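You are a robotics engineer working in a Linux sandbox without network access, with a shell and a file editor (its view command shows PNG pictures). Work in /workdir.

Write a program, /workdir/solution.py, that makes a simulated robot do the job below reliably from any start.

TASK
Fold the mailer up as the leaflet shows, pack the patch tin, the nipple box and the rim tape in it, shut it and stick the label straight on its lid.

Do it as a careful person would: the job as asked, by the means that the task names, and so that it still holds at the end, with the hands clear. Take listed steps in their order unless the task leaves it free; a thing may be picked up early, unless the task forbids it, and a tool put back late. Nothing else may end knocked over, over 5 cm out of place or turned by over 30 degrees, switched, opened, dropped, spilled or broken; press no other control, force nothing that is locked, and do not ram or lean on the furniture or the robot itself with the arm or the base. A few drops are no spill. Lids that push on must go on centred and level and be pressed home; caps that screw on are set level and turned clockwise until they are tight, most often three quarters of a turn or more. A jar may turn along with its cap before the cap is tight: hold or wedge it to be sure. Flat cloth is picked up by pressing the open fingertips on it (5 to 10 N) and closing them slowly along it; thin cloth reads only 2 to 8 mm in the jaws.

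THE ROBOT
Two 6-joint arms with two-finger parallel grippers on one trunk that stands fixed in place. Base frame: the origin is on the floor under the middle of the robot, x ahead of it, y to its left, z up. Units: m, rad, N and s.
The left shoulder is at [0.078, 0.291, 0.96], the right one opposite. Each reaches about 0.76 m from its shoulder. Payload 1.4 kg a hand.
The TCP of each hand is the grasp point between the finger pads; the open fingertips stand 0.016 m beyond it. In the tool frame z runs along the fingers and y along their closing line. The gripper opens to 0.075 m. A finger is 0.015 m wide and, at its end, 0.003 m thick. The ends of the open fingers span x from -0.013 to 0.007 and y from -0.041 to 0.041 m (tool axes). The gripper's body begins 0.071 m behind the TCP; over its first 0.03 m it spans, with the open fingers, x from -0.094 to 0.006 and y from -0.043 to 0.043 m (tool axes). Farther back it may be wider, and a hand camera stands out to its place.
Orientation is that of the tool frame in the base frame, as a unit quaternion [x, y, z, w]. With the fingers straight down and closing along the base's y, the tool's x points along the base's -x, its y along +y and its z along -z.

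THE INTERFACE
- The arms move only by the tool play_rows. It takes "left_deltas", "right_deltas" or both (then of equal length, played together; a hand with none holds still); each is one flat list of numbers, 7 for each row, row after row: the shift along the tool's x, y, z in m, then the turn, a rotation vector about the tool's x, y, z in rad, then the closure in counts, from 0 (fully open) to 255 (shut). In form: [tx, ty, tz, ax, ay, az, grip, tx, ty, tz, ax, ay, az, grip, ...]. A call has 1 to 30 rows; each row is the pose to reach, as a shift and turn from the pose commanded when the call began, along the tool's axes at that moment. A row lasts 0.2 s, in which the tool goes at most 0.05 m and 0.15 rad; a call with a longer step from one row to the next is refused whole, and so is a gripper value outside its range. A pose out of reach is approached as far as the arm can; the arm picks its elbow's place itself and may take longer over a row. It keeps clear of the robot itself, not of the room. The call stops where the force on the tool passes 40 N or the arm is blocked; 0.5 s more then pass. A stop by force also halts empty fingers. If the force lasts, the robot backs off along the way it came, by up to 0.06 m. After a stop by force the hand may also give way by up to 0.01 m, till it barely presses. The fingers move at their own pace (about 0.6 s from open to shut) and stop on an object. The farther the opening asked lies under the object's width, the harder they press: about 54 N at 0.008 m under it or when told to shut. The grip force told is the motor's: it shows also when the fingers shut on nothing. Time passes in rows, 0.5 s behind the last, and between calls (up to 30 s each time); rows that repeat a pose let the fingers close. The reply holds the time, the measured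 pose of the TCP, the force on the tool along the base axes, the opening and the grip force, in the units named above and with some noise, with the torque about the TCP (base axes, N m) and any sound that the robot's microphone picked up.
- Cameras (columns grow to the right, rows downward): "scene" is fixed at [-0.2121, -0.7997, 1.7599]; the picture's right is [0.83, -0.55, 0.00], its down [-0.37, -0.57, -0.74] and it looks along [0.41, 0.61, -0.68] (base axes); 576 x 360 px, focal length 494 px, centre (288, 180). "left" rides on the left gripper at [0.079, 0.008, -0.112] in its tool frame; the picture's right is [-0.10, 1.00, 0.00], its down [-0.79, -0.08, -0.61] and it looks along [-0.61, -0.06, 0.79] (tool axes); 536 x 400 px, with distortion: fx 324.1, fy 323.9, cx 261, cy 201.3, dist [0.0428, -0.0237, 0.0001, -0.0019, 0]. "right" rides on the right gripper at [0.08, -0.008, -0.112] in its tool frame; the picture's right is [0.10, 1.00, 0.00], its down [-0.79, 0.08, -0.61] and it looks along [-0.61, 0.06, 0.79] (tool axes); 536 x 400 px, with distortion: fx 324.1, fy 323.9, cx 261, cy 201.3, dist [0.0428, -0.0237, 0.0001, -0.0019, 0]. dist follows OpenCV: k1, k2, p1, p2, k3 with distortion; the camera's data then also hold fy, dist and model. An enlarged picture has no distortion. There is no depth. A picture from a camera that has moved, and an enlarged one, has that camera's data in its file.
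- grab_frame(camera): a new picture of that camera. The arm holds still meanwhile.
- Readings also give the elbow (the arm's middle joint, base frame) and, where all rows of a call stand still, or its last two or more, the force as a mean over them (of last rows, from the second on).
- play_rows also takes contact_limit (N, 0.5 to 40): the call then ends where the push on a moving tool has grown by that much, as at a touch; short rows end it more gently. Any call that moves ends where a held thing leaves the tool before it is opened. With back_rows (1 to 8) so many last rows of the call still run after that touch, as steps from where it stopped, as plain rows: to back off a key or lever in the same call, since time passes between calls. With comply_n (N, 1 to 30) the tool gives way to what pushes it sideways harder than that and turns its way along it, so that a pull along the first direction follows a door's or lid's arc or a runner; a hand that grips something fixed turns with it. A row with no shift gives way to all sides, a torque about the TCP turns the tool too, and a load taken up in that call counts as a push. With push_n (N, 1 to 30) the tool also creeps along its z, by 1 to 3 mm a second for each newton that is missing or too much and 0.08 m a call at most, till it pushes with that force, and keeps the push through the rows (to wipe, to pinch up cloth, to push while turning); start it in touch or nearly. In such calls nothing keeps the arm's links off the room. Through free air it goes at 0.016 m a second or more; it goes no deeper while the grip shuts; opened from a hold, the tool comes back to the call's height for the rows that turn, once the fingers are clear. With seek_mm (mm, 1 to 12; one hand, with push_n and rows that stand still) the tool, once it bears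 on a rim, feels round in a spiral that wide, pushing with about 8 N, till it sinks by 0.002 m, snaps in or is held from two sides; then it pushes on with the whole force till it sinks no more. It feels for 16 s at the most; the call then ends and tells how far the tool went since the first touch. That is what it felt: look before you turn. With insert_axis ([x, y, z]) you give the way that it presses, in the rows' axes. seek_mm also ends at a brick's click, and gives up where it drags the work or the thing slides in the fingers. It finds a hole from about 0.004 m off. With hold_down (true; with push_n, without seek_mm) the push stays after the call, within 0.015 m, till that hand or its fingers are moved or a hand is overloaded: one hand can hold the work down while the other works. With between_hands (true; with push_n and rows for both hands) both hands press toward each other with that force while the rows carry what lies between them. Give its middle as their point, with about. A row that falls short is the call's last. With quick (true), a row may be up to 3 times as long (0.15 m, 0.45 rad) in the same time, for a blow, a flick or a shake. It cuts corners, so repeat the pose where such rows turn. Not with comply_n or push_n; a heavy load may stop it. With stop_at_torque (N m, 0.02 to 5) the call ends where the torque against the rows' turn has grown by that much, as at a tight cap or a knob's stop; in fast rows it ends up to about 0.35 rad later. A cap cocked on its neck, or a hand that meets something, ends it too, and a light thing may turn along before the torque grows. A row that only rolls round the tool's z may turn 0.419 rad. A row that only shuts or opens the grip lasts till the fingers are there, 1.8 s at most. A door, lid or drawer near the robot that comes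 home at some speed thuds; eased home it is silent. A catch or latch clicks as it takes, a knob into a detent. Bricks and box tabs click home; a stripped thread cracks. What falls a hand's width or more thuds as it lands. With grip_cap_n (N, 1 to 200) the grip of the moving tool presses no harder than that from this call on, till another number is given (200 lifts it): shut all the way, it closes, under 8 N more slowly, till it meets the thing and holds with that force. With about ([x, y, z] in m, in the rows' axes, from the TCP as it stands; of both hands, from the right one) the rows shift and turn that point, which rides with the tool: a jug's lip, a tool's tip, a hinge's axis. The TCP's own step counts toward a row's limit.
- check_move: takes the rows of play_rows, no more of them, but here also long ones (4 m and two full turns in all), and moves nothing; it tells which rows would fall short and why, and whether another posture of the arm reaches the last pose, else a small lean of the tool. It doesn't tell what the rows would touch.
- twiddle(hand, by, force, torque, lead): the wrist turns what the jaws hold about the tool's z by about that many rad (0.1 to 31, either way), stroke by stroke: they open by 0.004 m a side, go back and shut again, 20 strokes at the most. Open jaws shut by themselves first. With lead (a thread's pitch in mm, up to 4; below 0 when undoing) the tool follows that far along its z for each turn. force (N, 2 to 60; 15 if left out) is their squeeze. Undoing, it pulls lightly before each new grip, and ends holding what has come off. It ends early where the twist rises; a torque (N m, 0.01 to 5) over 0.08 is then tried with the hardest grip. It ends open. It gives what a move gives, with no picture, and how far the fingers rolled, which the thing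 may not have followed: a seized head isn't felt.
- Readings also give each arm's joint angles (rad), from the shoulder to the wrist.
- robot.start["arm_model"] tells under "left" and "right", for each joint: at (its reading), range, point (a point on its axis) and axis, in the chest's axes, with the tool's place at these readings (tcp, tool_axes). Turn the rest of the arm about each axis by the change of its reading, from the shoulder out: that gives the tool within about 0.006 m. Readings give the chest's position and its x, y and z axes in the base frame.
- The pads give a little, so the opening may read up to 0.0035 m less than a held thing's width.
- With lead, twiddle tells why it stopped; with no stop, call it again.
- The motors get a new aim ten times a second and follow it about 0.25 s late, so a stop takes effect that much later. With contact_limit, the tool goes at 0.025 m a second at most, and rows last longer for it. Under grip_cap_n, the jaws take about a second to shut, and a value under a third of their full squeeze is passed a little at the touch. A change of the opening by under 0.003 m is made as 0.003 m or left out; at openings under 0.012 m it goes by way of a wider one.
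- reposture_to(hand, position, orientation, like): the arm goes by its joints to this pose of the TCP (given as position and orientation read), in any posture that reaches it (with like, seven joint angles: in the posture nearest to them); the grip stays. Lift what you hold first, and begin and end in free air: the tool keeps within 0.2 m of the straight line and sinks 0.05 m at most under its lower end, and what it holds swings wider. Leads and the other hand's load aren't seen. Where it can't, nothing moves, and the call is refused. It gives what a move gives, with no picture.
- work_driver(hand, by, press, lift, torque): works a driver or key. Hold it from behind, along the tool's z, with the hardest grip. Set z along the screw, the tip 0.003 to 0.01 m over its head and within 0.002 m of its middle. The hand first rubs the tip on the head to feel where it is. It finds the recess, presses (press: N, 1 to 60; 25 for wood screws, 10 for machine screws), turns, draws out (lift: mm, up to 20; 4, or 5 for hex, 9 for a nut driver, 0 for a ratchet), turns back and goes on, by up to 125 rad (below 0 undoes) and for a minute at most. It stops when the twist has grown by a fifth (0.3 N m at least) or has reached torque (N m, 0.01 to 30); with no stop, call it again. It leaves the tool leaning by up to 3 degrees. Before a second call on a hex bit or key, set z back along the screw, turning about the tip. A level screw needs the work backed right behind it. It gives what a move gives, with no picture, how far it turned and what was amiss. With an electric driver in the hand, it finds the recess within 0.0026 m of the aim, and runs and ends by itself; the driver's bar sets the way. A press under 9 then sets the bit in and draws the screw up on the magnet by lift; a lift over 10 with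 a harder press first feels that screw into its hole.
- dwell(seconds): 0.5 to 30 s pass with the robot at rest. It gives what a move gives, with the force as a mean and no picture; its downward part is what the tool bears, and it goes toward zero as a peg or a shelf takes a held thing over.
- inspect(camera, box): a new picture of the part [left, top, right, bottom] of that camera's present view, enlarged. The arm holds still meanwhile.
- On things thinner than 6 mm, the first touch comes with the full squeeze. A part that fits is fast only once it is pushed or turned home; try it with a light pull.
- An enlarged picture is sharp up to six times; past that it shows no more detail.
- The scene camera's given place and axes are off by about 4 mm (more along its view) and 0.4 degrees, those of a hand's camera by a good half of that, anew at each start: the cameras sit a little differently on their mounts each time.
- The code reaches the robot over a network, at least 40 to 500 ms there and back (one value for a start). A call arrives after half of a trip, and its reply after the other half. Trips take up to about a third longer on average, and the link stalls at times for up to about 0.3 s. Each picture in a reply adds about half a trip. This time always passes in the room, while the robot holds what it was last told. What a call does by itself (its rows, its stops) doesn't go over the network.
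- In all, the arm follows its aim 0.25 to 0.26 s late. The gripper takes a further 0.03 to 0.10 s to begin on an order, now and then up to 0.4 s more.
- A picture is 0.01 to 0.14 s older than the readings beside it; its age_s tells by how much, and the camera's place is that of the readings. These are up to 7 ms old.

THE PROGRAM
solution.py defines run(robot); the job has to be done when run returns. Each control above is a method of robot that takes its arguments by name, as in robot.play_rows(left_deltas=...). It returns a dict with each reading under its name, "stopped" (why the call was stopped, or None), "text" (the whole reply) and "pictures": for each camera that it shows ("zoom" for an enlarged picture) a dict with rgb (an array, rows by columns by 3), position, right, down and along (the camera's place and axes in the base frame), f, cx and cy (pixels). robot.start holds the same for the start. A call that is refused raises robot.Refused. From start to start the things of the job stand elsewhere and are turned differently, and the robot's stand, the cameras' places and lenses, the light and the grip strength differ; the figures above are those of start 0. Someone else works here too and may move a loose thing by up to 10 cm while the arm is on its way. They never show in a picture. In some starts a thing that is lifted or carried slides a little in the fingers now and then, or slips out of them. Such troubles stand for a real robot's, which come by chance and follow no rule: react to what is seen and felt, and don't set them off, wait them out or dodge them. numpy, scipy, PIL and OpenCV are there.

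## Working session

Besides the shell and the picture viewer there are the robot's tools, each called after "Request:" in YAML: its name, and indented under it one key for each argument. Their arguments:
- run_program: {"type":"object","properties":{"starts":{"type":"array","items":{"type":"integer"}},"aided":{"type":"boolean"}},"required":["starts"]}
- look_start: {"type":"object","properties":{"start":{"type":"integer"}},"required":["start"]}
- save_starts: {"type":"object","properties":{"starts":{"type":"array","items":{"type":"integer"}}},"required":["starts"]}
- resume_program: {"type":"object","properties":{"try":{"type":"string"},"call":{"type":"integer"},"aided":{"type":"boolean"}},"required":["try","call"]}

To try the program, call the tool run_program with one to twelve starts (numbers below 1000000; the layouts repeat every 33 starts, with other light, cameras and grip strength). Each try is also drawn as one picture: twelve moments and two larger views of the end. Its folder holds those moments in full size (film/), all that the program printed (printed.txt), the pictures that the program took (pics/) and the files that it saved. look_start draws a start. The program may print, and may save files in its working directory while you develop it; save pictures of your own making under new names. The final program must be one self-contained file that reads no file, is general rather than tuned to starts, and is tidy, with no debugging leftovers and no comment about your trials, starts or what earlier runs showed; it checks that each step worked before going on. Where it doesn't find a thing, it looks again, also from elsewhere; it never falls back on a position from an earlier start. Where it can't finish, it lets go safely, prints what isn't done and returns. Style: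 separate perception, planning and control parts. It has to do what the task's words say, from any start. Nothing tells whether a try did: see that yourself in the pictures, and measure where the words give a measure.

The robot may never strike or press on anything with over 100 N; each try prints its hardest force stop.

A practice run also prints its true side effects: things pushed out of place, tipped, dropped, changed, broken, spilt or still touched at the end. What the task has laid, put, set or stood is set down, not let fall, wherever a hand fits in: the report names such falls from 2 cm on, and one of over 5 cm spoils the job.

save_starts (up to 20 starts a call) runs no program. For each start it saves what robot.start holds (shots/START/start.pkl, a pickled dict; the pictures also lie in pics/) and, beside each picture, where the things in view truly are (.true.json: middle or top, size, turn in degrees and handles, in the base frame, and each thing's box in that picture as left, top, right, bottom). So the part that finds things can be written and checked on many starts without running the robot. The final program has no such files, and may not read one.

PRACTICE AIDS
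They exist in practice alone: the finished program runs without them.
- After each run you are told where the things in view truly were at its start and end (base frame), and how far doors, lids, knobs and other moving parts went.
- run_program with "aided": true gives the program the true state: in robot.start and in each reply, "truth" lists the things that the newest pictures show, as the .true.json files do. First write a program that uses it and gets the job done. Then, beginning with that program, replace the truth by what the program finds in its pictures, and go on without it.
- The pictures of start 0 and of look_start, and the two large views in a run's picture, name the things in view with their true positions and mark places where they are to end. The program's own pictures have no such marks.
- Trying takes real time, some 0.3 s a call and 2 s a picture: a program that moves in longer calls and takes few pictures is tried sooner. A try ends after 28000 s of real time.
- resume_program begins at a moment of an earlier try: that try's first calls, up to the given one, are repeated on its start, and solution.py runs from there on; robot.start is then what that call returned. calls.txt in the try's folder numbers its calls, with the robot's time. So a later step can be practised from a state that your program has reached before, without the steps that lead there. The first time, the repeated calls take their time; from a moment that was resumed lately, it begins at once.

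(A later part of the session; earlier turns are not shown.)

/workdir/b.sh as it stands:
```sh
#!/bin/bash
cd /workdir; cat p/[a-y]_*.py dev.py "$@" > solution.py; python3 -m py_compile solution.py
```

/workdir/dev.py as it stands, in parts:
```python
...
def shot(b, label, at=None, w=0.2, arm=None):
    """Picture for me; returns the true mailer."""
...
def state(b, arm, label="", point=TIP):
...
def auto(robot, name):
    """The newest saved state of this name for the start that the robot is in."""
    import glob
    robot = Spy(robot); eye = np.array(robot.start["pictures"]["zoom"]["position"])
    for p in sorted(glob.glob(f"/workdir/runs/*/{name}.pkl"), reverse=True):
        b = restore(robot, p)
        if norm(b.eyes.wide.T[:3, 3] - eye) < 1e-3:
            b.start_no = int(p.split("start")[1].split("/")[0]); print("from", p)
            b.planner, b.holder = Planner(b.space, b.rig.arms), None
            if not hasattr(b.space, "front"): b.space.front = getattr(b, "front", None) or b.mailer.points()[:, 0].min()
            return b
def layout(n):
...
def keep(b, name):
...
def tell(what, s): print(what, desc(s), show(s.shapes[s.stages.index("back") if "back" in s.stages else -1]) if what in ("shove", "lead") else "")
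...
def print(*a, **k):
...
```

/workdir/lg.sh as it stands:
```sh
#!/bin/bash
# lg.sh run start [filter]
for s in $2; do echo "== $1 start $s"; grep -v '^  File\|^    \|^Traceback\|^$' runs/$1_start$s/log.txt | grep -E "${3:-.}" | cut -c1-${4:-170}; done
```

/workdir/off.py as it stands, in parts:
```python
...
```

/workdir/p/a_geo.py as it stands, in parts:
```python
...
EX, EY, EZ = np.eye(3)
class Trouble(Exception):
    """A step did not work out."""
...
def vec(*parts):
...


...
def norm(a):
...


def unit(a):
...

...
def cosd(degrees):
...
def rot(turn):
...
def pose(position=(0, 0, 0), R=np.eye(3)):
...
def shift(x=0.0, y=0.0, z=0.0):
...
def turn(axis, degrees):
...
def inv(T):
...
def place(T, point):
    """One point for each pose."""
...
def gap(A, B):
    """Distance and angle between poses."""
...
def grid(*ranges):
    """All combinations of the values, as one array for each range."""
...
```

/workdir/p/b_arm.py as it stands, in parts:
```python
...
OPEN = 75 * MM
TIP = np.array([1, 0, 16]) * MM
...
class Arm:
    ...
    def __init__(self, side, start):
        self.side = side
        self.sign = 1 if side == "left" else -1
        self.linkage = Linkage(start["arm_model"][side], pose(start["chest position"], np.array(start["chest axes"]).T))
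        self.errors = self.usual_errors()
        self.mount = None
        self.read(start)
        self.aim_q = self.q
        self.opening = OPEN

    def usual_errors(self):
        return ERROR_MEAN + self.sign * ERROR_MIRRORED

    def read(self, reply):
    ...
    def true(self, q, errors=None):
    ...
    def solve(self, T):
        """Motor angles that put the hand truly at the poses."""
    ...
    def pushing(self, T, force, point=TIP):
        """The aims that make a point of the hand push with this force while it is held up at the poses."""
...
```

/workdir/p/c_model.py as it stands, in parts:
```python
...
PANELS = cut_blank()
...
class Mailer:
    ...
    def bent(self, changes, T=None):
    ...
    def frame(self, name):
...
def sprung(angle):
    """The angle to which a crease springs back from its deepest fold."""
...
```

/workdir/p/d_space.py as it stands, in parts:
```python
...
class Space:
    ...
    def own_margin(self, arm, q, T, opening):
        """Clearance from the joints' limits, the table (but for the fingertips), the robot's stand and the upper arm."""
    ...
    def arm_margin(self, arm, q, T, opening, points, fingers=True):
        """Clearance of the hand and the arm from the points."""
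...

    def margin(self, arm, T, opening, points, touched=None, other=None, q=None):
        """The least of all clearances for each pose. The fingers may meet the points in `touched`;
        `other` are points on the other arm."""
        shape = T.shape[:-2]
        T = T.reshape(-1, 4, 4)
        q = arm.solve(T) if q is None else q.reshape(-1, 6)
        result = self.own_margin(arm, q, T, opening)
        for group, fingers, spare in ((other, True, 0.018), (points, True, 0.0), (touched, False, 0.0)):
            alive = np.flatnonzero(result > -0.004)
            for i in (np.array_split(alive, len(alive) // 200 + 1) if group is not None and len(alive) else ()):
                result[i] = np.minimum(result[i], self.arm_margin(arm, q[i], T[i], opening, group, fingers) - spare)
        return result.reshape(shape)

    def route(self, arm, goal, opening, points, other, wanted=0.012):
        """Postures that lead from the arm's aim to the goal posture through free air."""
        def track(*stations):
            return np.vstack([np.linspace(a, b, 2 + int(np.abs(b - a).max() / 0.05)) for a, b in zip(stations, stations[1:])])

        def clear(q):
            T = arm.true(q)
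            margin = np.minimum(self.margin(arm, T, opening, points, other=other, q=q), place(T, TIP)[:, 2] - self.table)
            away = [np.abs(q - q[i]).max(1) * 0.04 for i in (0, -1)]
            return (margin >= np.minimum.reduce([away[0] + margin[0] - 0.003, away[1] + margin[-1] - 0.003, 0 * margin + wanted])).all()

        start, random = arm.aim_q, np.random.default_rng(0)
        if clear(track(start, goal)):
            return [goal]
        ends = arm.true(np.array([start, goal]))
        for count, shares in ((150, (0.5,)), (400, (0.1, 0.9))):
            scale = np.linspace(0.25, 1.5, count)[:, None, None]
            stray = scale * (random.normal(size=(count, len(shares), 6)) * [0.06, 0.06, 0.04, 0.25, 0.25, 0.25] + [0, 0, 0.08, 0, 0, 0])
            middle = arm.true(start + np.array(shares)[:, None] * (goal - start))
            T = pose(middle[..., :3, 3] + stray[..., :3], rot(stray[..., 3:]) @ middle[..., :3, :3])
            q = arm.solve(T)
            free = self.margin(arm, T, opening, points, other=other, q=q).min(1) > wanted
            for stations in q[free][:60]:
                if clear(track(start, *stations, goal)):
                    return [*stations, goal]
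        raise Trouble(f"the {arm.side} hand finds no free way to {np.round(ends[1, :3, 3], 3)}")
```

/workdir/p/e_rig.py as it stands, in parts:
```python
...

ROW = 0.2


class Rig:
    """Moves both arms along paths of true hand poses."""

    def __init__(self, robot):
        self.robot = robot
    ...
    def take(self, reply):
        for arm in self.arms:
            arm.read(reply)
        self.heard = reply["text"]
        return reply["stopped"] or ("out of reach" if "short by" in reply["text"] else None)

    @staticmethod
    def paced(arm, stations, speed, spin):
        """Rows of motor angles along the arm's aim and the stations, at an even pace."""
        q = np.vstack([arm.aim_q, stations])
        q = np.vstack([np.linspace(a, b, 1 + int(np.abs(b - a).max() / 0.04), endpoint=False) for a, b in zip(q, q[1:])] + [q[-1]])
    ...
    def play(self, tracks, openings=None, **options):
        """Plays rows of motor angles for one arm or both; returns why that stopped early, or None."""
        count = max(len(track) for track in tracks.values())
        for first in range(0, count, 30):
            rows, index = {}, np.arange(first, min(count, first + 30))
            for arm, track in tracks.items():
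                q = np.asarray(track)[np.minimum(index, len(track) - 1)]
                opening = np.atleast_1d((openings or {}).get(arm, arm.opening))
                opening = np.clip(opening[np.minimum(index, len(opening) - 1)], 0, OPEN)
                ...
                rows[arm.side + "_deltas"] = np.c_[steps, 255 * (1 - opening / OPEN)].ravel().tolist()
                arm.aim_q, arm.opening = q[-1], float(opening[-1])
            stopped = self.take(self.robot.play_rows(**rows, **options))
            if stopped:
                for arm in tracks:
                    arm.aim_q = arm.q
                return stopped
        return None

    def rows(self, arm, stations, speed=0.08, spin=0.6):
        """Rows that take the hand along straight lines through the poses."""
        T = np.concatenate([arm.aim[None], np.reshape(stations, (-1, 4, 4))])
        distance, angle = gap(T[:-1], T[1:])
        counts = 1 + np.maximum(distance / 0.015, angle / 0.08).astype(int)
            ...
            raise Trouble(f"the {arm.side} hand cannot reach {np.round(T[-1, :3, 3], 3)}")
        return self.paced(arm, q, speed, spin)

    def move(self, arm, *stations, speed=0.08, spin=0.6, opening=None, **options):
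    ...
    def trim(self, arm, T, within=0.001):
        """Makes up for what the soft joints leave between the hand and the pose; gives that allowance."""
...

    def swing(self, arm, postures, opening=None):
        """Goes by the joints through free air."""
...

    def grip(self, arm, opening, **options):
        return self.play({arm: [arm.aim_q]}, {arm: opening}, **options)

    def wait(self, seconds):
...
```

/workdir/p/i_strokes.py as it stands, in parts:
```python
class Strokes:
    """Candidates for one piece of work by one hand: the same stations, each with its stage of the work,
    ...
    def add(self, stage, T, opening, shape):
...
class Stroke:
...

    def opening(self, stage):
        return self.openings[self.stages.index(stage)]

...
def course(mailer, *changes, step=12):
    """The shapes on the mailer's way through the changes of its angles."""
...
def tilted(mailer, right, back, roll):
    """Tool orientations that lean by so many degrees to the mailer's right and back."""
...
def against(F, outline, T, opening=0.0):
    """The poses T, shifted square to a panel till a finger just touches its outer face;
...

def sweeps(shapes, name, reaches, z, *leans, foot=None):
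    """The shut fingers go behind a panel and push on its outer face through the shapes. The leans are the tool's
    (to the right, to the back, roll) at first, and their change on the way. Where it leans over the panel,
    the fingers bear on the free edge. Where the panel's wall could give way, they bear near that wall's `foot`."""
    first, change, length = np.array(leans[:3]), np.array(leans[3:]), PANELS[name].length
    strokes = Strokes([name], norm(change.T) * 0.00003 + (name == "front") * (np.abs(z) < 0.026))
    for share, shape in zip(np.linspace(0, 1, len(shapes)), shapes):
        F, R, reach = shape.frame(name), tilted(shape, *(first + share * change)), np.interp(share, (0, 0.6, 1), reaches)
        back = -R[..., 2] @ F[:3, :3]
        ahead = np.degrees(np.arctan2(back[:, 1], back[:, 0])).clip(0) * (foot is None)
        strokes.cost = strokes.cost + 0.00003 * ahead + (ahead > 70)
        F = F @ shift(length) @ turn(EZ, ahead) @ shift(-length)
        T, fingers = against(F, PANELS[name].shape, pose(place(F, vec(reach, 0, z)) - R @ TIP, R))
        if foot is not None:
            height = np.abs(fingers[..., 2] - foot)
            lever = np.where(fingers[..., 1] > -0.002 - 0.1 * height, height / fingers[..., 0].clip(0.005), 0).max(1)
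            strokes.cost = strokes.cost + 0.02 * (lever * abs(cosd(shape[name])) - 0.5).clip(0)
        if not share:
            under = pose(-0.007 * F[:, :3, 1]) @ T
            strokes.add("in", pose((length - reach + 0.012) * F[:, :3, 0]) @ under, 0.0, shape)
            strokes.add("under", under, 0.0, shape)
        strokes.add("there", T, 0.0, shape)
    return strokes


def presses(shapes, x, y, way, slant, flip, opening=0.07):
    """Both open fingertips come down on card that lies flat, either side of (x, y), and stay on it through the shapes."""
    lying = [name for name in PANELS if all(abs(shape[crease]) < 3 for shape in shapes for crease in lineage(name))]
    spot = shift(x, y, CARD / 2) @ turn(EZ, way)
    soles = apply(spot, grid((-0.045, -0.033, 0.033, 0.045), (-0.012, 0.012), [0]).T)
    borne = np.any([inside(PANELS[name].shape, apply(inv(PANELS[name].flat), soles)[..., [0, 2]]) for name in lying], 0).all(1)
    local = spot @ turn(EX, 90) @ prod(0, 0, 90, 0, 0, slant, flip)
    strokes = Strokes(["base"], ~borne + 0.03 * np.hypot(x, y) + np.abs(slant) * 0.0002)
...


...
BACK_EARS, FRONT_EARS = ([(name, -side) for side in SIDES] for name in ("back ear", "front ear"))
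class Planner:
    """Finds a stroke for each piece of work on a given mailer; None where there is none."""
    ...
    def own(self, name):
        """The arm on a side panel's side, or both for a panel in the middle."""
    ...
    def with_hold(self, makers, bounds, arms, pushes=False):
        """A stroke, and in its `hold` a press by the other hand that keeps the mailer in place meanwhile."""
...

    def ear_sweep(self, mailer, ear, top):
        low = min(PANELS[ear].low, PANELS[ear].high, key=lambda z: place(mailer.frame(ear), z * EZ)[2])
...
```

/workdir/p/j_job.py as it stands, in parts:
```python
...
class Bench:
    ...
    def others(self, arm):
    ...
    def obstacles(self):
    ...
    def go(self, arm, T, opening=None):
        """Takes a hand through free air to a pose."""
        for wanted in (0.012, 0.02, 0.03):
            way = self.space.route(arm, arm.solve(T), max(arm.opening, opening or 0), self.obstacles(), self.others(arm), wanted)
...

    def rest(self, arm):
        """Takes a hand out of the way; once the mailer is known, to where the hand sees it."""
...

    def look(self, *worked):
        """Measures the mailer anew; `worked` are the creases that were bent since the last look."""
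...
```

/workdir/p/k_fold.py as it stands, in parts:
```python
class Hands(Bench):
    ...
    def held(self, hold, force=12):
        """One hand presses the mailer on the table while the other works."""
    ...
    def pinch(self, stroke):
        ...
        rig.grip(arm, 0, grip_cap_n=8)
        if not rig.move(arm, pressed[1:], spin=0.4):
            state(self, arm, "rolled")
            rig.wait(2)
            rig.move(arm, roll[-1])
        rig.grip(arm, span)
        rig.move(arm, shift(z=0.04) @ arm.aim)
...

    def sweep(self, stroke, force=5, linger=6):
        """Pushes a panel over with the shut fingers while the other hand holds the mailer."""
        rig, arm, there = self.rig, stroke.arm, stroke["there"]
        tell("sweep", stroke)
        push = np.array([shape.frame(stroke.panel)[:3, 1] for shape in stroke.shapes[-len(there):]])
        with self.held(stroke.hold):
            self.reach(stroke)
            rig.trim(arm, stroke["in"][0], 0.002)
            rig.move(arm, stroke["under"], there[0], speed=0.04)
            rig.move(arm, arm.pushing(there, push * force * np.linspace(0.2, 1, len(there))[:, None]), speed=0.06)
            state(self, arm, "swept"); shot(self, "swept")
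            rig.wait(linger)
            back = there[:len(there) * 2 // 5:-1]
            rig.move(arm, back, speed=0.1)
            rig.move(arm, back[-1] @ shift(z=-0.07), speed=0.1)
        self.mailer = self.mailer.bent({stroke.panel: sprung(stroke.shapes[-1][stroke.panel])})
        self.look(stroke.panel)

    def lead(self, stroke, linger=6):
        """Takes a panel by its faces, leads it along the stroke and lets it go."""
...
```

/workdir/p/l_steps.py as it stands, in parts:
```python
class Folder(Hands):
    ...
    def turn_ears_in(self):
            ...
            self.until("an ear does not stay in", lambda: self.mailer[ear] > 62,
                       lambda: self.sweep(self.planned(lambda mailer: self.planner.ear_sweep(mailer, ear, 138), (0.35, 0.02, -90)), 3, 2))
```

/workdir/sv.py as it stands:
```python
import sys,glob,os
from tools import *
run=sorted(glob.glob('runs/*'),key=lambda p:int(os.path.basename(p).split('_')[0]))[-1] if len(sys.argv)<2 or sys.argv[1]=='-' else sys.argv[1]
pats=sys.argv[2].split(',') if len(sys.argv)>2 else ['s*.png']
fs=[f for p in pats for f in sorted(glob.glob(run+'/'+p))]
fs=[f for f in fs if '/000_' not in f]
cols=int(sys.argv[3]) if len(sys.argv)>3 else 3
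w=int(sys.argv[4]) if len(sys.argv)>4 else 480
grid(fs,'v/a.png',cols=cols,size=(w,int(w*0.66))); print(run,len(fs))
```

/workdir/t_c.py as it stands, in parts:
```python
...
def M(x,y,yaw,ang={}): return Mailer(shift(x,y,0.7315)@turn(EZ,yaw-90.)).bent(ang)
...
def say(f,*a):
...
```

```bash
cd /workdir && ./lg.sh 041 15 '' 150
```

```text
== 041 start 15
from /workdir/runs/039_start15/walls.pkl
sweep right beR [0.019, 45, -31, -116, -17, 8, -46] room 15 
hold left base [-0.16, -0.025, 166, -10, -0.15] room 12 
  [157] held: true front=84 back=82 feL=-8 at 328.1,-18.5,4.1 
  [159] in: true feL=-8 at 328.2,-18.5,4.1 
  [160]  r tip [124.8  77.3   9.5] aim-at [-0.4 -0.2  0.3] F [ 0.7  1.5 -2.1] w 0.8 sq 0
  [161] under: true feL=-8 at 328.2,-18.5,4.1 
  [162] plan 22 r tip [124.6  53.5  11.6] aim-at [-1.5 -3.3  0.9] F [-0.   2.5 -1.3] w 0.8 sq 0
  [163] sw: true beR=20 feL=-8 at 327.8,-18.5,4.1 
  [164] plan 45 r tip [115.6  37.3  14.7] aim-at [-2.4 -5.1  0.8] F [ 2.6  2.7 -3.3] w 0.8 sq 0
  [165] sw: true feR=-8 beR=43 feL=-8 at 328.0,-18.5,4.1 
  [166] plan 68 r tip [104.4  28.6  16.3] aim-at [-3.4 -4.2  1.5] F [ 2.4  2.6 -3. ] w 0.8 sq 0
  [167] sw: true feR=-8 beR=67 feL=-8 at 327.9,-18.5,4.1 
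  [168] plan 92 r tip [89.3 23.6 18.2] aim-at [-2.6 -1.4  1.9] F [ 1.2  0.7 -2.3] w 0.8 sq 0
  [169] sw: true back=84 feR=-8 beR=93 feL=-8 at 328.3,-18.6,4.1 
  [170] plan 115 r tip [71.6 24.2 20.7] aim-at [-1.7  1.   1.7] F [ 1.1 -1.  -2.4] w 0.8 sq 0
  [171] sw: true front=84 back=78 feR=-8 beR=119 feL=-8 at 328.1,-18.6,4.1 
  [172] plan 138 r tip [54.1 33.6 21.8] aim-at [-0.9  3.   1.6] F [ 2.6 -2.1  1. ] w 0.8 sq 0
  [173] sw: true front=84 back=71 feR=-8 beR=143 feL=-8 at 328.2,-18.5,4.1 
  [175] back: true feR=-8 beR=74 feL=-8 at 329.4,-18.4,4.0 
  [177] out: true feR=-8 beR=74 feL=-8 at 329.4,-18.4,4.0 
[183] t=341 s12: at 331.0,-18.8,4.1 front=82 back=72 feR=-9 beR=79 feL=-9 iL=4 0.71 WRONG beR=74
sweep right feR [-0.019, 35, 9, 157, 5, -1, 13] room 8 
hold left base [-0.144, -0.003, 70, -2, 0.3] room 15 
  [186] held: true front=84 back=71 feL=-8 at 328.0,-18.6,4.0 
  [188] in: true feR=-8 beR=74 feL=-8 at 328.4,-18.5,4.1 
  [189]  r tip [122.3 -82.1   8.6] aim-at [-0.6  0.5  0.6] F [ 0.  -1.2  0.1] w 0.8 sq 0
  [190] under: true feR=-6 beR=74 feL=-8 at 328.4,-18.5,4.1 
  [191] plan 14 r tip [124.8 -59.8  12.2] aim-at [-0.3  3.5  0.8] F [-0.5 -2.2 -0.9] w 0.8 sq 0
  [192] sw: true feR=14 beR=74 feL=-8 at 328.6,-18.5,4.1 
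  [193] plan 37 r tip [119.3 -44.1  14.1] aim-at [-1.6  6.4  2.3] F [ 1.9 -2.3 -1.2] w 0.8 sq 0
  [194] sw: true feR=31 beR=74 feL=-8 at 329.1,-18.3,4.1 
  [195] plan 59 r tip [109.2 -32.9  15.2] aim-at [-2.2  5.1  3.4] F [ 0.3 -2.3  1.6] w 0.8 sq 0
  [196] sw: true feR=56 beR=74 feL=-8 at 329.0,-18.3,4.1 
  [197] plan 82 r tip [ 95.7 -25.5  17.4] aim-at [-2.7  1.7  2.5] F [ 2.3 -2.2  1.6] w 0.8 sq 0
  [198] sw: true feR=81 beR=74 feL=-8 at 328.9,-18.6,4.1 
  [199] plan 104 r tip [ 80.6 -22.   18.2] aim-at [-1.8 -0.7  2.1] F [ 2.3  2.1 -0.6] w 0.8 sq 0
  [200] sw: true front=83 feR=106 beR=74 feL=-8 at 328.4,-18.7,4.1 
  [201] plan 127 r tip [ 65.  -28.1  17.3] aim-at [-1.9 -0.9  1.7] F [ 1.2  1.7 -1. ] w 0.8 sq 0
  [202] sw: true front=81 feR=131 beR=74 feL=-8 at 328.4,-18.7,4.1 
  [203] plan 138 r tip [ 56.6 -34.4  16.3] aim-at [-0.9 -0.5  1.5] F [ 1.6  2.2 -3.1] w 0.8 sq 0
  [204] sw: true front=80 feR=146 beR=74 feL=-8 at 328.4,-18.7,4.1 
  [206] back: true feR=75 beR=74 feL=-8 at 328.1,-18.7,4.1 
  [208] out: true feR=75 beR=74 feL=-8 at 328.1,-18.7,4.1 
[214] t=388 s25: at 330.3,-19.6,4.4 front=78 back=71 feR=80 beR=74 feL=-8 0.65 WRONG feR=75
sweep left feL [0.019, -32, 16, 3, 10, -14, -31] room 6 
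hold right base [0.164, -0.016, 144, -0.623, -0.28] room 18 
  [217] held: true front=80 back=71 feR=75 beR=74 at 328.2,-18.7,4.1 
  [221] in: true front=8 feR=75 beR=74 oR=3 feL=-12 at 325.8,-18.7,4.8 
  [222]  l tip [-126.3 -103.9    3.7] aim-at [ 6.1 11.3  1.5] F [-5.2 -4.6  5.3] w 0.0 sq 25
  [223] under: true feR=75 beR=74 oR=7 feL=-32 oL=-4 at 323.7,-20.0,5.3 
  [224] plan 14 l tip [-130.6  -75.4   10.7] aim-at [ 6.2 14.6  1.2] F [-2.8 -3.1 -2.3] w 0.0 sq 25
  [225] sw: true front=11 feR=75 beR=74 oR=3 feL=-17 oL=2 tL=4 iL=3 at 335.8,-20.2,1.2 
  [226] plan 37 l tip [-128.2  -55.2   12.3] aim-at [10.4 14.9  4.7] F [-5.5 -2.9  0.8] w 0.0 sq 26
  [227] sw: true front=13 feR=75 beR=74 oR=2 feL=-12 oL=2 tL=9 iL=9 at 345.3,-21.2,-2.2 
  [228] plan 59 l tip [-108.7  -29.5   17.6] aim-at [3.5 1.7 3.2] F [ 1.   1.3 -2.6] w 0.0 sq 26
  [229] sw: true front=25 feR=75 beR=74 feL=-7 at 349.7,-21.8,-3.9 
  [230] plan 82 l tip [-92.7 -24.1  22.2] aim-at [0.7 0.6 0.6] F [ 0.  -2.1  2.3] w 0.0 sq 26
  [231] sw: true front=25 feR=75 beR=74 feL=-7 at 349.7,-21.8,-3.9 
  [232] plan 104 l tip [-77.7 -24.6  22.6] aim-at [0.5 2.3 1. ] F [-0.7  0.3 -1.6] w 0.0 sq 25
  [233] sw: true front=25 feR=75 beR=74 feL=-7 at 349.7,-21.8,-3.9 
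  [234] plan 127 l tip [-62.9 -29.7  21.3] aim-at [0.3 1.2 1. ] F [-1.4  0.3  1.1] w 0.0 sq 26
  [235] sw: true front=25 feR=75 beR=74 feL=-7 at 349.7,-21.8,-3.9 
  [236] plan 138 l tip [-57.5 -35.2  19.6] aim-at [1.2 1.  1. ] F [-0.2 -1.6 -0.5] w 0.0 sq 25
  [237] sw: true front=25 feR=75 beR=74 feL=-7 at 349.7,-21.8,-3.9 
  [239] back: true front=25 feR=75 beR=74 feL=-7 at 349.7,-21.8,-3.9 
  [241] out: true feR=75 beR=74 feL=-7 at 346.6,-21.6,-3.9 
[247] t=434 s38: at 350.9,-24.3,-4.1 front=25 back=71 feR=70 beR=78 feL=-5 beL=-4 0.73 WRONG feR=75
```

```bash
cd /workdir && python3 sv.py runs/041_start15 's25_look.png,s26*.png,s27*.png,s28*.png' 2 576; sed -n 60,72p runs/041_start15/calls.txt | cut -c1-200
```

```text
runs/041_start15 4
60 110.0 s inspect
61 116.8 s dwell
62 118.3 s play_rows
63 119.9 s play_rows
64 121.6 s play_rows
65 126.6 s play_rows
66 128.8 s play_rows
67 129.1 s inspect
68 129.4 s grab_frame
69 129.7 s grab_frame
70 130.9 s inspect
71 138.0 s play_rows
72 138.9 s play_rows
```

View /workdir/v/a.png

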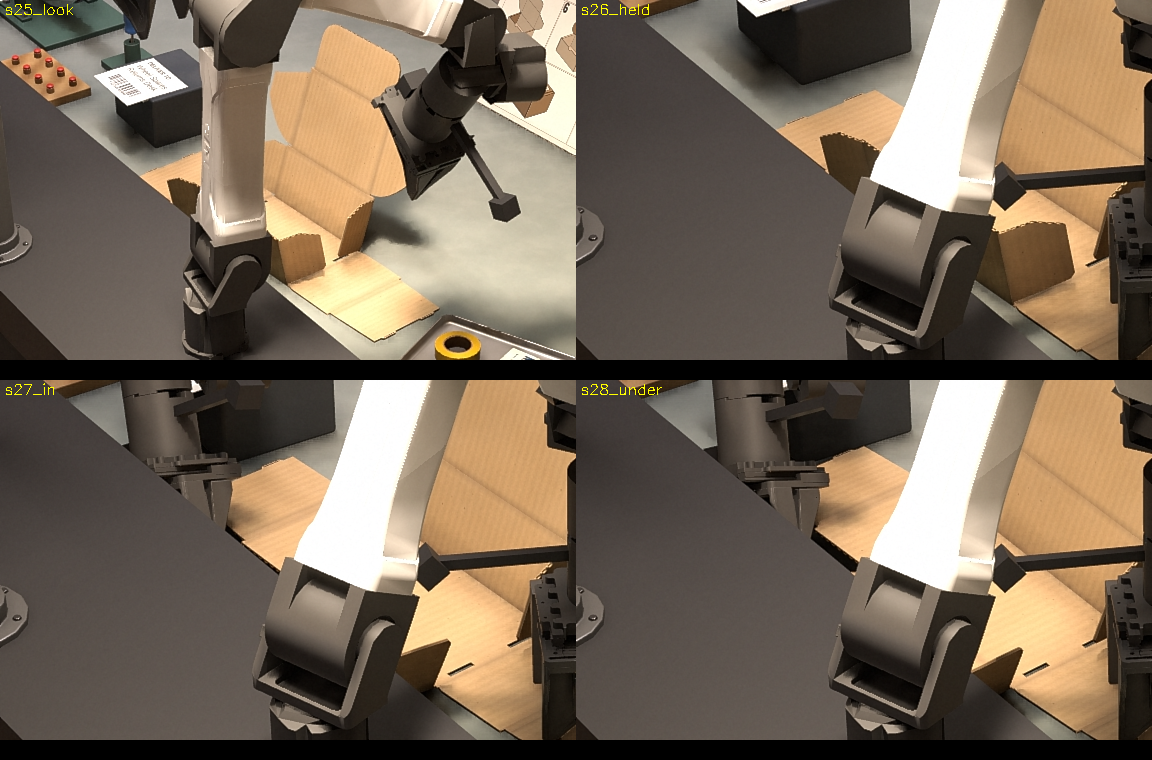

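```bash
cd /workdir && python3 - <<'EOF'
s=open('p/d_space.py').read()
old=s[s.index("    def route(self"):]
new='''    def route(self, arm, goal, opening, points, other):
        """Legs from the arm's aim to the goal posture: out of the narrows, through free air, and into the narrows."""
        def margin(q):
            T = arm.true(q)
            return np.minimum(self.margin(arm, T, opening, points, other=other, q=q, spare=0.012), place(T, TIP)[..., 2] - self.table)

        def stand_off(q):
            if margin(q) > 0.028:
                return q
            ways = unit(grid(*[(-1, -0.4, 0, 0.4, 1)] * 2, (0, 0.4, 1)).T)
            tracks = arm.solve(pose(ways[:, None] * np.linspace(0.01, 0.07, 7)[:, None]) @ arm.true(q))
            room = margin(tracks).clip(None, 0.028)
            best = np.argmax(room.sum(1) + 3 * room.min(1) + 2 * room[:, -1])
            return tracks[best, room[best].argmax()]

        def clear(wanted, *stations):
            return margin(np.vstack([np.linspace(a, b, 2 + int(np.abs(b - a).max() / 0.05)) for a, b in zip(stations, stations[1:])])).min() > wanted

        start, end, random = stand_off(arm.aim_q), stand_off(goal), np.random.default_rng(0)
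        for wanted in np.minimum((0.022, 0.012), margin(np.array([start, end])).min() - 0.003):
            if clear(wanted, start, end):
                return [start], [end], [goal]
            for count, shares in ((150, (0.5,)), (400, (0.1, 0.9))):
                scale = np.linspace(0.25, 1.5, count)[:, None, None]
                stray = scale * (random.normal(size=(count, len(shares), 6)) * [0.06, 0.06, 0.04, 0.25, 0.25, 0.25] + [0, 0, 0.08, 0, 0, 0])
                middle = arm.true(start + np.array(shares)[:, None] * (end - start))
                q = arm.solve(pose(middle[..., :3, 3] + stray[..., :3], rot(stray[..., 3:]) @ middle[..., :3, :3]))
                for stations in q[margin(q).min(1) > wanted][:40]:
                    if clear(wanted, start, *stations, end):
                        return [start], [*stations, end], [goal]
        raise Trouble(f"the {arm.side} hand finds no free way to {np.round(arm.true(goal)[:3, 3], 3)}")
'''
s=s.replace(old,new)
s=s.replace('''    def margin(self, arm, T, opening, points, touched=None, other=None, q=None):
        """The least of all clearances for each pose. The fingers may meet the points in `touched`;
        `other` are points on the other arm."""''','''    def margin(self, arm, T, opening, points, touched=None, other=None, q=None, spare=0.0):
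        """The least of all clearances for each pose. The fingers may meet the points in `touched`;
        `other` are points on the other arm. The robot's own limits count as so much roomier as `spare` says."""''')
s=s.replace('''        result = self.own_margin(arm, q, T, opening)
        for group, fingers, spare in ((other, True, 0.018), (points, True, 0.0), (touched, False, 0.0)):
            alive = np.flatnonzero(result > -0.004)
            for i in (np.array_split(alive, len(alive) // 200 + 1) if group is not None and len(alive) else ()):
                result[i] = np.minimum(result[i], self.arm_margin(arm, q[i], T[i], opening, group, fingers) - spare)''','''        result = self.own_margin(arm, q, T, opening) + spare
        for group, fingers, kept in ((other, True, 0.018 - spare), (points, True, 0.0), (touched, False, 0.0)):
            alive = np.flatnonzero(result > -0.004)
            for i in (np.array_split(alive, len(alive) // 200 + 1) if group is not None and len(alive) else ()):
                result[i] = np.minimum(result[i], self.arm_margin(arm, q[i], T[i], opening, group, fingers) - kept)''')
open('p/d_space.py','w').write(s)

s=open('p/e_rig.py').read()
s=s.replace('''ROW = 0.2

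''','''ROW = 0.2


class Stopped(Trouble):
    """A move ended early, against something."""

''')
s=s.replace('''        return reply["stopped"] or ("out of reach" if "short by" in reply["text"] else None)

    @staticmethod
    def paced(arm, stations, speed, spin):
        """Rows of motor angles along the arm's aim and the stations, at an even pace."""
        q = np.vstack([arm.aim_q, stations])''','''        return reply["stopped"] or ("out of reach" if "short by" in reply["text"] else None)

    @staticmethod
    def paced(arm, stations, speed, spin):
        """Rows of motor angles from the first station through the others, at an even pace."""
        q = np.vstack(stations)''')
s=s.replace('''        """Plays rows of motor angles for one arm or both; returns why that stopped early, or None."""''','''        """Plays rows of motor angles for one arm or both; tells whether that ended at a touch that was looked for."""''')
s=s.replace('''                arm.aim_q, arm.opening = q[-1], float(opening[-1])
''','''                arm.aim_q, arm.opening = q[-1], float(opening[-1])
                arm.trail += list(q)
''')
s=s.replace('''                    arm.aim_q = arm.q
                return stopped
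        return None
''','''                    arm.aim_q = arm.q
                    del arm.trail[len(arm.trail) - len(index) + np.abs(np.array(arm.trail[-len(index):]) - arm.q).max(1).argmin():]
                if "contact_limit" in options:
                    return True
                raise Stopped(stopped)
        return False
''')
s=s.replace("return self.paced(arm, q, speed, spin)","return self.paced(arm, [arm.aim_q, q], speed, spin)")
old=s[s.index("    def swing("):s.index("    def grip(")]
new='''    def swing(self, arm, legs, opening=None):
        """Goes by the joints along a route's legs, fast only on the middle one; the fingers move on that one too."""
        rows, openings = [arm.aim_q], []
        for leg, speed, width in zip(legs, (0.06, 0.2, 0.05), (None, opening, opening)):
            if leg is legs[1]:
                arm.trail = []
            if np.abs(np.array(leg) - rows[-1]).max() > 1e-6 or leg is legs[1]:
                rows += list(self.paced(arm, [rows[-1], *leg], speed, 0.68))
                openings += [arm.opening if width is None else width] * (len(rows) - 1 - len(openings))
        self.play({arm: rows[1:]}, {arm: openings})

    def retreat(self, arm, length=0.06):
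        """Goes back by so much along the way that the hand came."""
        if arm.trail:
            way = np.array(arm.trail[::-1])
            far = np.flatnonzero(gap(arm.true(way), arm.at)[0] > length)
            self.play({arm: self.paced(arm, [arm.aim_q, way[:far[0] + 1 if len(far) else None]], 0.06, 0.5)})

'''
s=s.replace(old,new)
s=s.replace('''            if leg is legs[1]:
                arm.trail = []
''','')
s=s.replace('''        rows, openings = [arm.aim_q], []
''','''        rows, openings, arm.trail = [arm.aim_q], [], [arm.aim_q]
''')
open('p/e_rig.py','w').write(s)

s=open('p/b_arm.py').read()
s=s.replace('''        self.opening = OPEN

''','''        self.opening = OPEN
        self.trail = []

''')
open('p/b_arm.py','w').write(s)

s=open('p/j_job.py').read()
old=s[s.index("        for wanted in (0.012, 0.02, 0.03):"):s.index("    def rest(self")]
new='''        legs = self.space.route(arm, arm.solve(T), max(arm.opening, opening or 0), self.obstacles(), self.others(arm))
        self.rig.swing(arm, legs, opening)

'''
s=s.replace(old,new)
open('p/j_job.py','w').write(s)

s=open('dev.py').read()
s=s.replace('''            b.planner, b.holder = Planner(b.space, b.rig.arms), None
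''','''            b.planner, b.holder = Planner(b.space, b.rig.arms), None
            for a in b.rig.arms: a.trail = []
''')
open('dev.py','w').write(s)
EOF
sed -n '/def play/,/def rows/p' p/e_rig.py
```

```text
    def play(self, tracks, openings=None, **options):
        """Plays rows of motor angles for one arm or both; tells whether that ended at a touch that was looked for."""
        count = max(len(track) for track in tracks.values())
        for first in range(0, count, 30):
            rows, index = {}, np.arange(first, min(count, first + 30))
            for arm, track in tracks.items():
                q = np.asarray(track)[np.minimum(index, len(track) - 1)]
                opening = np.atleast_1d((openings or {}).get(arm, arm.opening))
                opening = np.clip(opening[np.minimum(index, len(opening) - 1)], 0, OPEN)
                steps = untwist(inv(arm.linkage.forward(arm.aim_q)[0]) @ arm.linkage.forward(q)[0])
                rows[arm.side + "_deltas"] = np.c_[steps, 255 * (1 - opening / OPEN)].ravel().tolist()
                arm.aim_q, arm.opening = q[-1], float(opening[-1])
                arm.trail += list(q)
            stopped = self.take(self.robot.play_rows(**rows, **options))
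            if stopped:
                for arm in tracks:
                    arm.aim_q = arm.q
                    del arm.trail[len(arm.trail) - len(index) + np.abs(np.array(arm.trail[-len(index):]) - arm.q).max(1).argmin():]
                if "contact_limit" in options:
                    return True
                raise Stopped(stopped)
        return False

    def rows(self, arm, stations, speed=0.08, spin=0.6):
```

```bash
cd /workdir && python3 - <<'EOF'
s=open('p/i_strokes.py').read()
old=s[s.index("def sweeps("):s.index("def presses(")]
new='''def sweeps(shapes, name, reaches, z, *leans, foot=None):
    """The shut fingers go behind a panel, push on its outer face through the shapes and let it spring back.
    The leans are the tool's (to the right, to the back, roll) at first, and their change on the way. Where it leans over
    the panel, the fingers bear on the free edge. Where the panel stands on a wall that could give way, they slide down
    to that wall's `foot`, which draws the wall shut."""
    first, change, length = np.array(leans[:3]), np.array(leans[3:]), PANELS[name].length
    strokes = Strokes([name], norm(change.T) * 0.00003 + (name == "front") * (np.abs(z) < 0.026))
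    stations = [("there", *pair) for pair in zip(np.linspace(0, 1, len(shapes)), shapes)]
    stations += [("back", *station[1:]) for station in stations[-2::-1] if station[2][name] > sprung(shapes[-1][name]) - 22]
    for stage, share, shape in stations:
        F, R, reach = shape.frame(name), tilted(shape, *(first + share * change)), np.interp(share, (0, 0.6, 1), reaches)
        back = -R[..., 2] @ F[:3, :3]
        ahead = np.degrees(np.arctan2(back[:, 1], back[:, 0])).clip(0) * (foot is None)
        strokes.cost = strokes.cost + 0.00003 * ahead + (ahead > 70)
        if foot is not None:
            height = np.interp(shape[name], (0, 65, 125), (0.012, 0.02, 0.004)) if stage == "there" else 0.005
            z = foot - np.sign(foot) * (height + np.abs(R[:, 2, :2]) @ [0.0055, 0.003])
        F = F @ shift(length) @ turn(EZ, ahead) @ shift(-length)
        T, fingers = against(F, PANELS[name].shape, pose(place(F, vec(reach, 0, z)) - R @ TIP, R))
        if foot is not None and stage == "there":
            above = np.abs(fingers[..., 2] - z[:, None])
            lever = np.where(fingers[..., 1] > -0.002 - 0.1 * above, above / fingers[..., 0].clip(0.005), 0).max(1)
            strokes.cost = strokes.cost + 0.02 * (lever * max(-cosd(shape[name]), 0.4) - 0.25).clip(0)
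        if not share:
            under = pose(-0.009 * F[:, :3, 1]) @ T
            strokes.add("in", pose((length - reach + 0.012) * F[:, :3, 0]) @ under, 0.0, shape)
            strokes.add("under", under, 0.0, shape)
        strokes.add(stage, T, 0.0, shape)
    return strokes


'''
s=s.replace(old,new)
old=s[s.index("    def ear_sweep("):]
new='''    def ear_sweep(self, mailer, ear):
        low = min(PANELS[ear].low, PANELS[ear].high, key=lambda z: place(mailer.frame(ear), z * EZ)[2])
        shapes, side = course(mailer, {ear: 65}, {ear: 140, PANELS[ear].parent: 89}), ear[1]
        return self.with_hold([partial(sweeps, shapes, ear, (0.04, 0.036, 0.042), foot=low + np.sign(low) * 0.0035)],
                              [(0, 0), sorted((0, 50 * side)), (-45, 30), (-180, 180), sorted((-45 * side, 20 * side)), (-50, 30), (-90, 90)],
                              self.own(ear))
'''
s=s.replace(old,new)
open('p/i_strokes.py','w').write(s)
s=open('p/k_fold.py').read()
old=s[s.index("    def sweep("):s.index("    def lead(")]
new='''    def sweep(self, stroke, force=5, linger=6):
        """Pushes a panel over with the shut fingers while the other hand holds the mailer."""
        rig, arm, there = self.rig, stroke.arm, stroke["there"]
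        tell("sweep", stroke)
        push = np.array([shape.frame(stroke.panel)[:3, 1] for shape in stroke.shapes_in("there")])
        with self.held(stroke.hold):
            self.reach(stroke)
            rig.trim(arm, stroke["in"][0], 0.002)
            rig.move(arm, stroke["under"], there[0], speed=0.04)
            rig.move(arm, arm.pushing(there, push * force * np.linspace(0.2, 1, len(there))[:, None]), speed=0.06)
            state(self, arm, "swept"); shot(self, "swept")
            rig.wait(linger)
            rig.move(arm, stroke["back"])
            rig.move(arm, arm.aim @ shift(z=-0.03))
        self.mailer = self.mailer.bent({stroke.panel: sprung(stroke.shapes_in("there")[-1][stroke.panel])})
        self.look(stroke.panel)

'''
s=s.replace(old,new)
s=s.replace('''        if not rig.move(arm, pressed[1:], spin=0.4):
            state(self, arm, "rolled")
            rig.wait(2)
            rig.move(arm, roll[-1])
''','''        rig.move(arm, pressed[1:], spin=0.4)
        state(self, arm, "rolled")
        rig.wait(2)
        rig.move(arm, roll[-1])
''')
open('p/k_fold.py','w').write(s)
s=open('p/i_strokes.py').read()
s=s.replace('''    def opening(self, stage):''','''    def shapes_in(self, stage):
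        return [shape for name, shape in zip(self.stages, self.shapes) if name == stage]

    def opening(self, stage):''')
open('p/i_strokes.py','w').write(s)
s=open('p/l_steps.py').read()
s=s.replace("self.planner.ear_sweep(mailer, ear, 138), (0.35, 0.02, -90)), 3, 2))","self.planner.ear_sweep(mailer, ear), (0.37, 0.02, -90)), 3, 2))")
open('p/l_steps.py','w').write(s)
EOF
cat > t1.py <<'EOF'
exec(open('/workdir/t_c.py').read())
for x in (0.33,0.37):
    print(x)
    m=M(x,0.02,0,{'front':82,'back':82})
    for ear in BACK_EARS+FRONT_EARS:
        s=say(PL.ear_sweep,m,ear); m=m.bent({ear:80})
        if x==0.37: print([(st[0],)+tuple((place(inv(m.T)@T,TIP)*1e3).round().astype(int).tolist()) for st,T in zip(s.stages,s.poses)][::2])
EOF
python3 t1.py
```

```text
0.33
   left beL [0.0, -45, -31, -80, 8, 7, 46] room 11 | right base [0.19, 0.002, 115, -0.339, -0.95] room 19 1.3s
   right beR [0.0, 36, -13, -113, 3, -12, -29] room 10 | left base [-0.18, -0.01, 37, -0.266, 0.031] room 17 1.3s
   left feL [0.0, -36, -15, -0.456, 6, 12, -19] room 7 | right base [0.19, -0.012, 23, 10, 0.756] room 16 1.3s
   right feR [0.0, 17, 29, -180, 20, -39, 31] room 9 | left base [-0.176, -0.004, 49, 0.843, 0.235] room 19 1.4s
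0.37
   left beL [0.0, -42, -31, -82, 10, 10, 61] room 12 | right base [0.182, -0.006, 143, 0.304, -0.57] room 16 1.3s
[('i', -148, 90, 12), ('t', -125, 81, 13), ('t', -126, 57, 18), ('t', -118, 39, 23), ('t', -107, 30, 26), ('t', -94, 23, 21), ('t', -79, 19, 14), ('t', -63, 22, 9), ('b', -63, 22, 10), ('b', -79, 19, 11), ('b', -94, 22, 12), ('b', -107, 27, 11)]
   right beR [0.0, 36, -19, -125, -12, -3, -43] room 12 | left base [-0.18, -0.01, 37, -0.266, 0.031] room 17 1.3s
[('i', 148, 83, 11), ('t', 125, 74, 12), ('t', 125, 54, 18), ('t', 117, 39, 23), ('t', 107, 30, 27), ('t', 94, 23, 21), ('t', 79, 19, 14), ('t', 64, 21, 8), ('b', 64, 21, 9), ('b', 79, 18, 11), ('b', 94, 22, 12), ('b', 107, 27, 12)]
   left feL [0.0, -34, -3, -13, 0.872, -3, -14] room 9 | right base [0.19, -0.015, 27, 8, 0.36] room 17 1.4s
[('i', -148, -78, 13), ('t', -125, -69, 14), ('t', -123, -50, 19), ('t', -117, -38, 24), ('t', -106, -29, 28), ('t', -94, -23, 21), ('t', -79, -19, 15), ('t', -65, -21, 9), ('b', -65, -21, 10), ('b', -79, -19, 11), ('b', -94, -22, 12), ('b', -106, -27, 13)]
   right feR [0.0, 37, -6, -146, 19, -19, 35] room 7 | left base [-0.153, -0.004, 84, -2, 0.172] room 17 1.4s
[('i', 148, -77, 13), ('t', 125, -68, 14), ('t', 124, -51, 19), ('t', 116, -37, 24), ('t', 104, -29, 28), ('t', 92, -23, 21), ('t', 79, -19, 14), ('t', 64, -21, 8), ('b', 64, -21, 9), ('b', 79, -19, 11), ('b', 92, -22, 12), ('b', 104, -26, 13)]
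```

```bash
cd /workdir && cat > x/h2.py <<'EOF'

@guarded
def run(robot):
    b = auto(robot, "walls")
    b.turn_ears_in(); keep(b, "ears")
EOF
./b.sh x/h2.py
```

```text
(no output)
```

Request:
resume_program:
  try: "039_start15"
  call: 154
  aided: true

```text
start 15: the program ran to its end; ended at 456 s after 61 calls; force stops 0; side effects: none; picture: runs/042_start15/film.png
truly, at the start (base frame, m): mailer middle [0.409, -0.049, 0.731], turned -115.0 degrees; patch tin middle [0.408, -0.476, 0.742], turned -153.0 degrees; mailer inside top [0.413, -0.051, 0.733], turned -115.0 degrees; nipple box middle [0.379, -0.41, 0.742], turned -162.0 degrees; rim tape middle [0.354, -0.34, 0.742], turned -157.0 degrees; label middle [0.332, 0.328, 0.805], turned -93.0 degrees; blue nipple driver middle [0.412, 0.49, 0.796], turned -90.0 degrees; label feeder middle [0.369, 0.326, 0.767], turned -93.0 degrees; driver holder middle [0.41, 0.49, 0.753], turned -90.0 degrees; mailer right inner wall middle [0.323, -0.234, 0.731], turned to 0.0 degrees (shut 90.0, open 0.0); spares tray middle [0.38, -0.407, 0.736], turned -157.0 degrees; mailer right wall top middle [0.339, -0.199, 0.731], turned to 0.0 degrees (shut 90.0, open 0.0); plug rack middle [0.285, 0.53, 0.741], turned -90.0 degrees; mailer right outer wall middle [0.356, -0.163, 0.731], turned to -0.0 degrees (shut 90.0, open 0.0); mailer right back ear middle [0.446, -0.188, 0.731], turned to 0.0 degrees (shut 90.0, open 0.0); mailer right front ear middle [0.28, -0.11, 0.731], turned to -0.0 degrees (shut 90.0, open 0.0)
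truly, at the end (base frame, m): mailer middle [0.329, -0.018, 0.732], turned -86.0 degrees; patch tin middle [0.408, -0.476, 0.742], turned -153.0 degrees; mailer inside top [0.333, -0.018, 0.733], turned -86.0 degrees; nipple box middle [0.379, -0.41, 0.742], turned -162.0 degrees; rim tape middle [0.354, -0.34, 0.742], turned -157.0 degrees; label middle [0.332, 0.328, 0.805], turned -93.0 degrees; mailer right lid wing middle [0.429, -0.116, 0.854], turned to 0.3 degrees (shut 90.0, open 0.0); mailer left lid wing middle [0.415, 0.092, 0.854], turned to 0.1 degrees (shut 90.0, open 0.0); mailer left front ear middle [0.286, 0.068, 0.77], turned to 81.4 degrees (shut 90.0, open 0.0); mailer right front ear middle [0.298, -0.109, 0.77], turned to 83.0 degrees (shut 90.0, open 0.0); mailer tuck flap middle [0.448, -0.01, 0.938], turned to 0.0 degrees (shut 90.0, open 0.0); mailer right back ear middle [0.378, -0.103, 0.772], turned to 82.6 degrees (shut 90.0, open 0.0); mailer left back ear middle [0.366, 0.072, 0.772], turned to 82.9 degrees (shut 90.0, open 0.0); mailer right inner wall middle [0.343, -0.222, 0.732], turned to -0.2 degrees (shut 90.0, open 0.0); mailer right wall top middle [0.341, -0.183, 0.732], turned to 0.2 degrees (shut 90.0, open 0.0); mailer left inner wall middle [0.316, 0.185, 0.732], turned to 0.0 degrees (shut 90.0, open 0.0)
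truly, parts that move: mailer right inner wall turns from 90 (shut) to 0 (open) degrees: 0 at the start, -0.2 to 0 on the way, -0.2 at the end; mailer right wall top turns from 90 (shut) to 0 (open) degrees: 0 at the start, 0 to 0.2 on the way, 0.2 at the end; mailer right outer wall turns from 90 (shut) to 0 (open) degrees: -0 at the start, -0 to 0.3 on the way, -0 at the end; mailer right back ear turns from 90 (shut) to 0 (open) degrees: 0 at the start, -1.1 to 146.7 on the way, 82.6 at the end; mailer right front ear turns from 90 (shut) to 0 (open) degrees: -0 at the start, -8.5 to 147.3 on the way, 83 at the end; mailer right lid wing turns from 90 (shut) to 0 (open) degrees: 0.3 at the start, 0.3 to 0.3 on the way, 0.3 at the end; mailer left lid wing turns from 90 (shut) to 0 (open) degrees: 0.1 at the start, 0.1 to 0.1 on the way, 0.1 at the end; mailer tuck flap turns from 90 (shut) to 0 (open) degrees: 0 at the start, 0 to 0 on the way, 0 at the end
real 146 s, cpu 18 s
```

```bash
cd /workdir && ./lg.sh 042 15 '' 150
```

```text
== 042 start 15
from /workdir/runs/039_start15/walls.pkl
sweep left beL [0.0, -39, 10, -90, 4, -35, 65] room 8 
hold right base [0.184, -0.013, 32, 15, 0.854] room 18 
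  [159] swept l tip [-52.2  33.7  14. ] aim-at [1.7 3.3 2.2] F [-0.4 -0.7  2.9] w 0.0 sq 0
  [160] swept: true front=84 back=75 feR=-8 feL=-8 beL=147 at 328.1,-18.5,4.1 
[169] t=339 s2: at 330.8,-19.3,4.0 front=82 back=76 feR=-9 feL=-9 beL=40 iL=4 0.68 WRONG beL=83
sweep right beR [0.0, 38, -34, -93, -4, 6, -57] room 12 
hold left base [-0.077, 0.024, 180, -43, -0.317] room 9 
  [174] swept r tip [52.7 34.3 13.6] aim-at [-0.4  2.3  0.9] F [ 2.  -0.7  0.6] w 0.0 sq 0
  [175] swept: true front=84 back=75 feR=-8 beR=147 feL=-8 beL=83 at 328.2,-18.6,4.0 
[184] t=375 s4: at 332.4,-19.2,4.0 front=82 back=75 feR=-10 beR=83 feL=-9 beL=75 iL=5 0.71 WRONG beL=83 iL=0
sweep left feL [0.0, -40, 2, -39, 14, -3, 11] room 6 
hold right base [0.172, -0.009, 136, -0.028, -0.572] room 25 
  [189] swept l tip [-57.4 -31.2   8.2] aim-at [ 2.2 -1.3  1. ] F [-2.  -0.5  0.4] w 0.0 sq 23
  [190] swept: true front=82 feR=-8 beR=83 feL=144 beL=83 at 329.6,-18.4,3.8 
[199] t=413 s6: at 331.5,-19.9,4.0 front=80 back=74 feR=-9 beR=82 feL=77 beL=80 tL=3 0.66 WRONG feL=81
sweep right feR [0.0, 33, 7, -166, -0.677, -9, 10] room 11 
hold left base [-0.084, -0.024, 175, -2, -0.252] room 8 
  [204] swept r tip [ 55.8 -32.3   9.4] aim-at [-0.8 -1.8  0.1] F [1.3 1.1 2.3] w 0.0 sq 30
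  [205] swept: true front=81 back=73 feR=147 beR=83 feL=81 beL=83 at 329.4,-18.3,3.9 
[214] t=452 s8: at 331.2,-18.7,4.0 front=79 back=74 feR=84 beR=78 feL=78 beL=78 tL=3 0.68 WRONG beR=83 beL=83
SAVED ears after call 215 t=452
```

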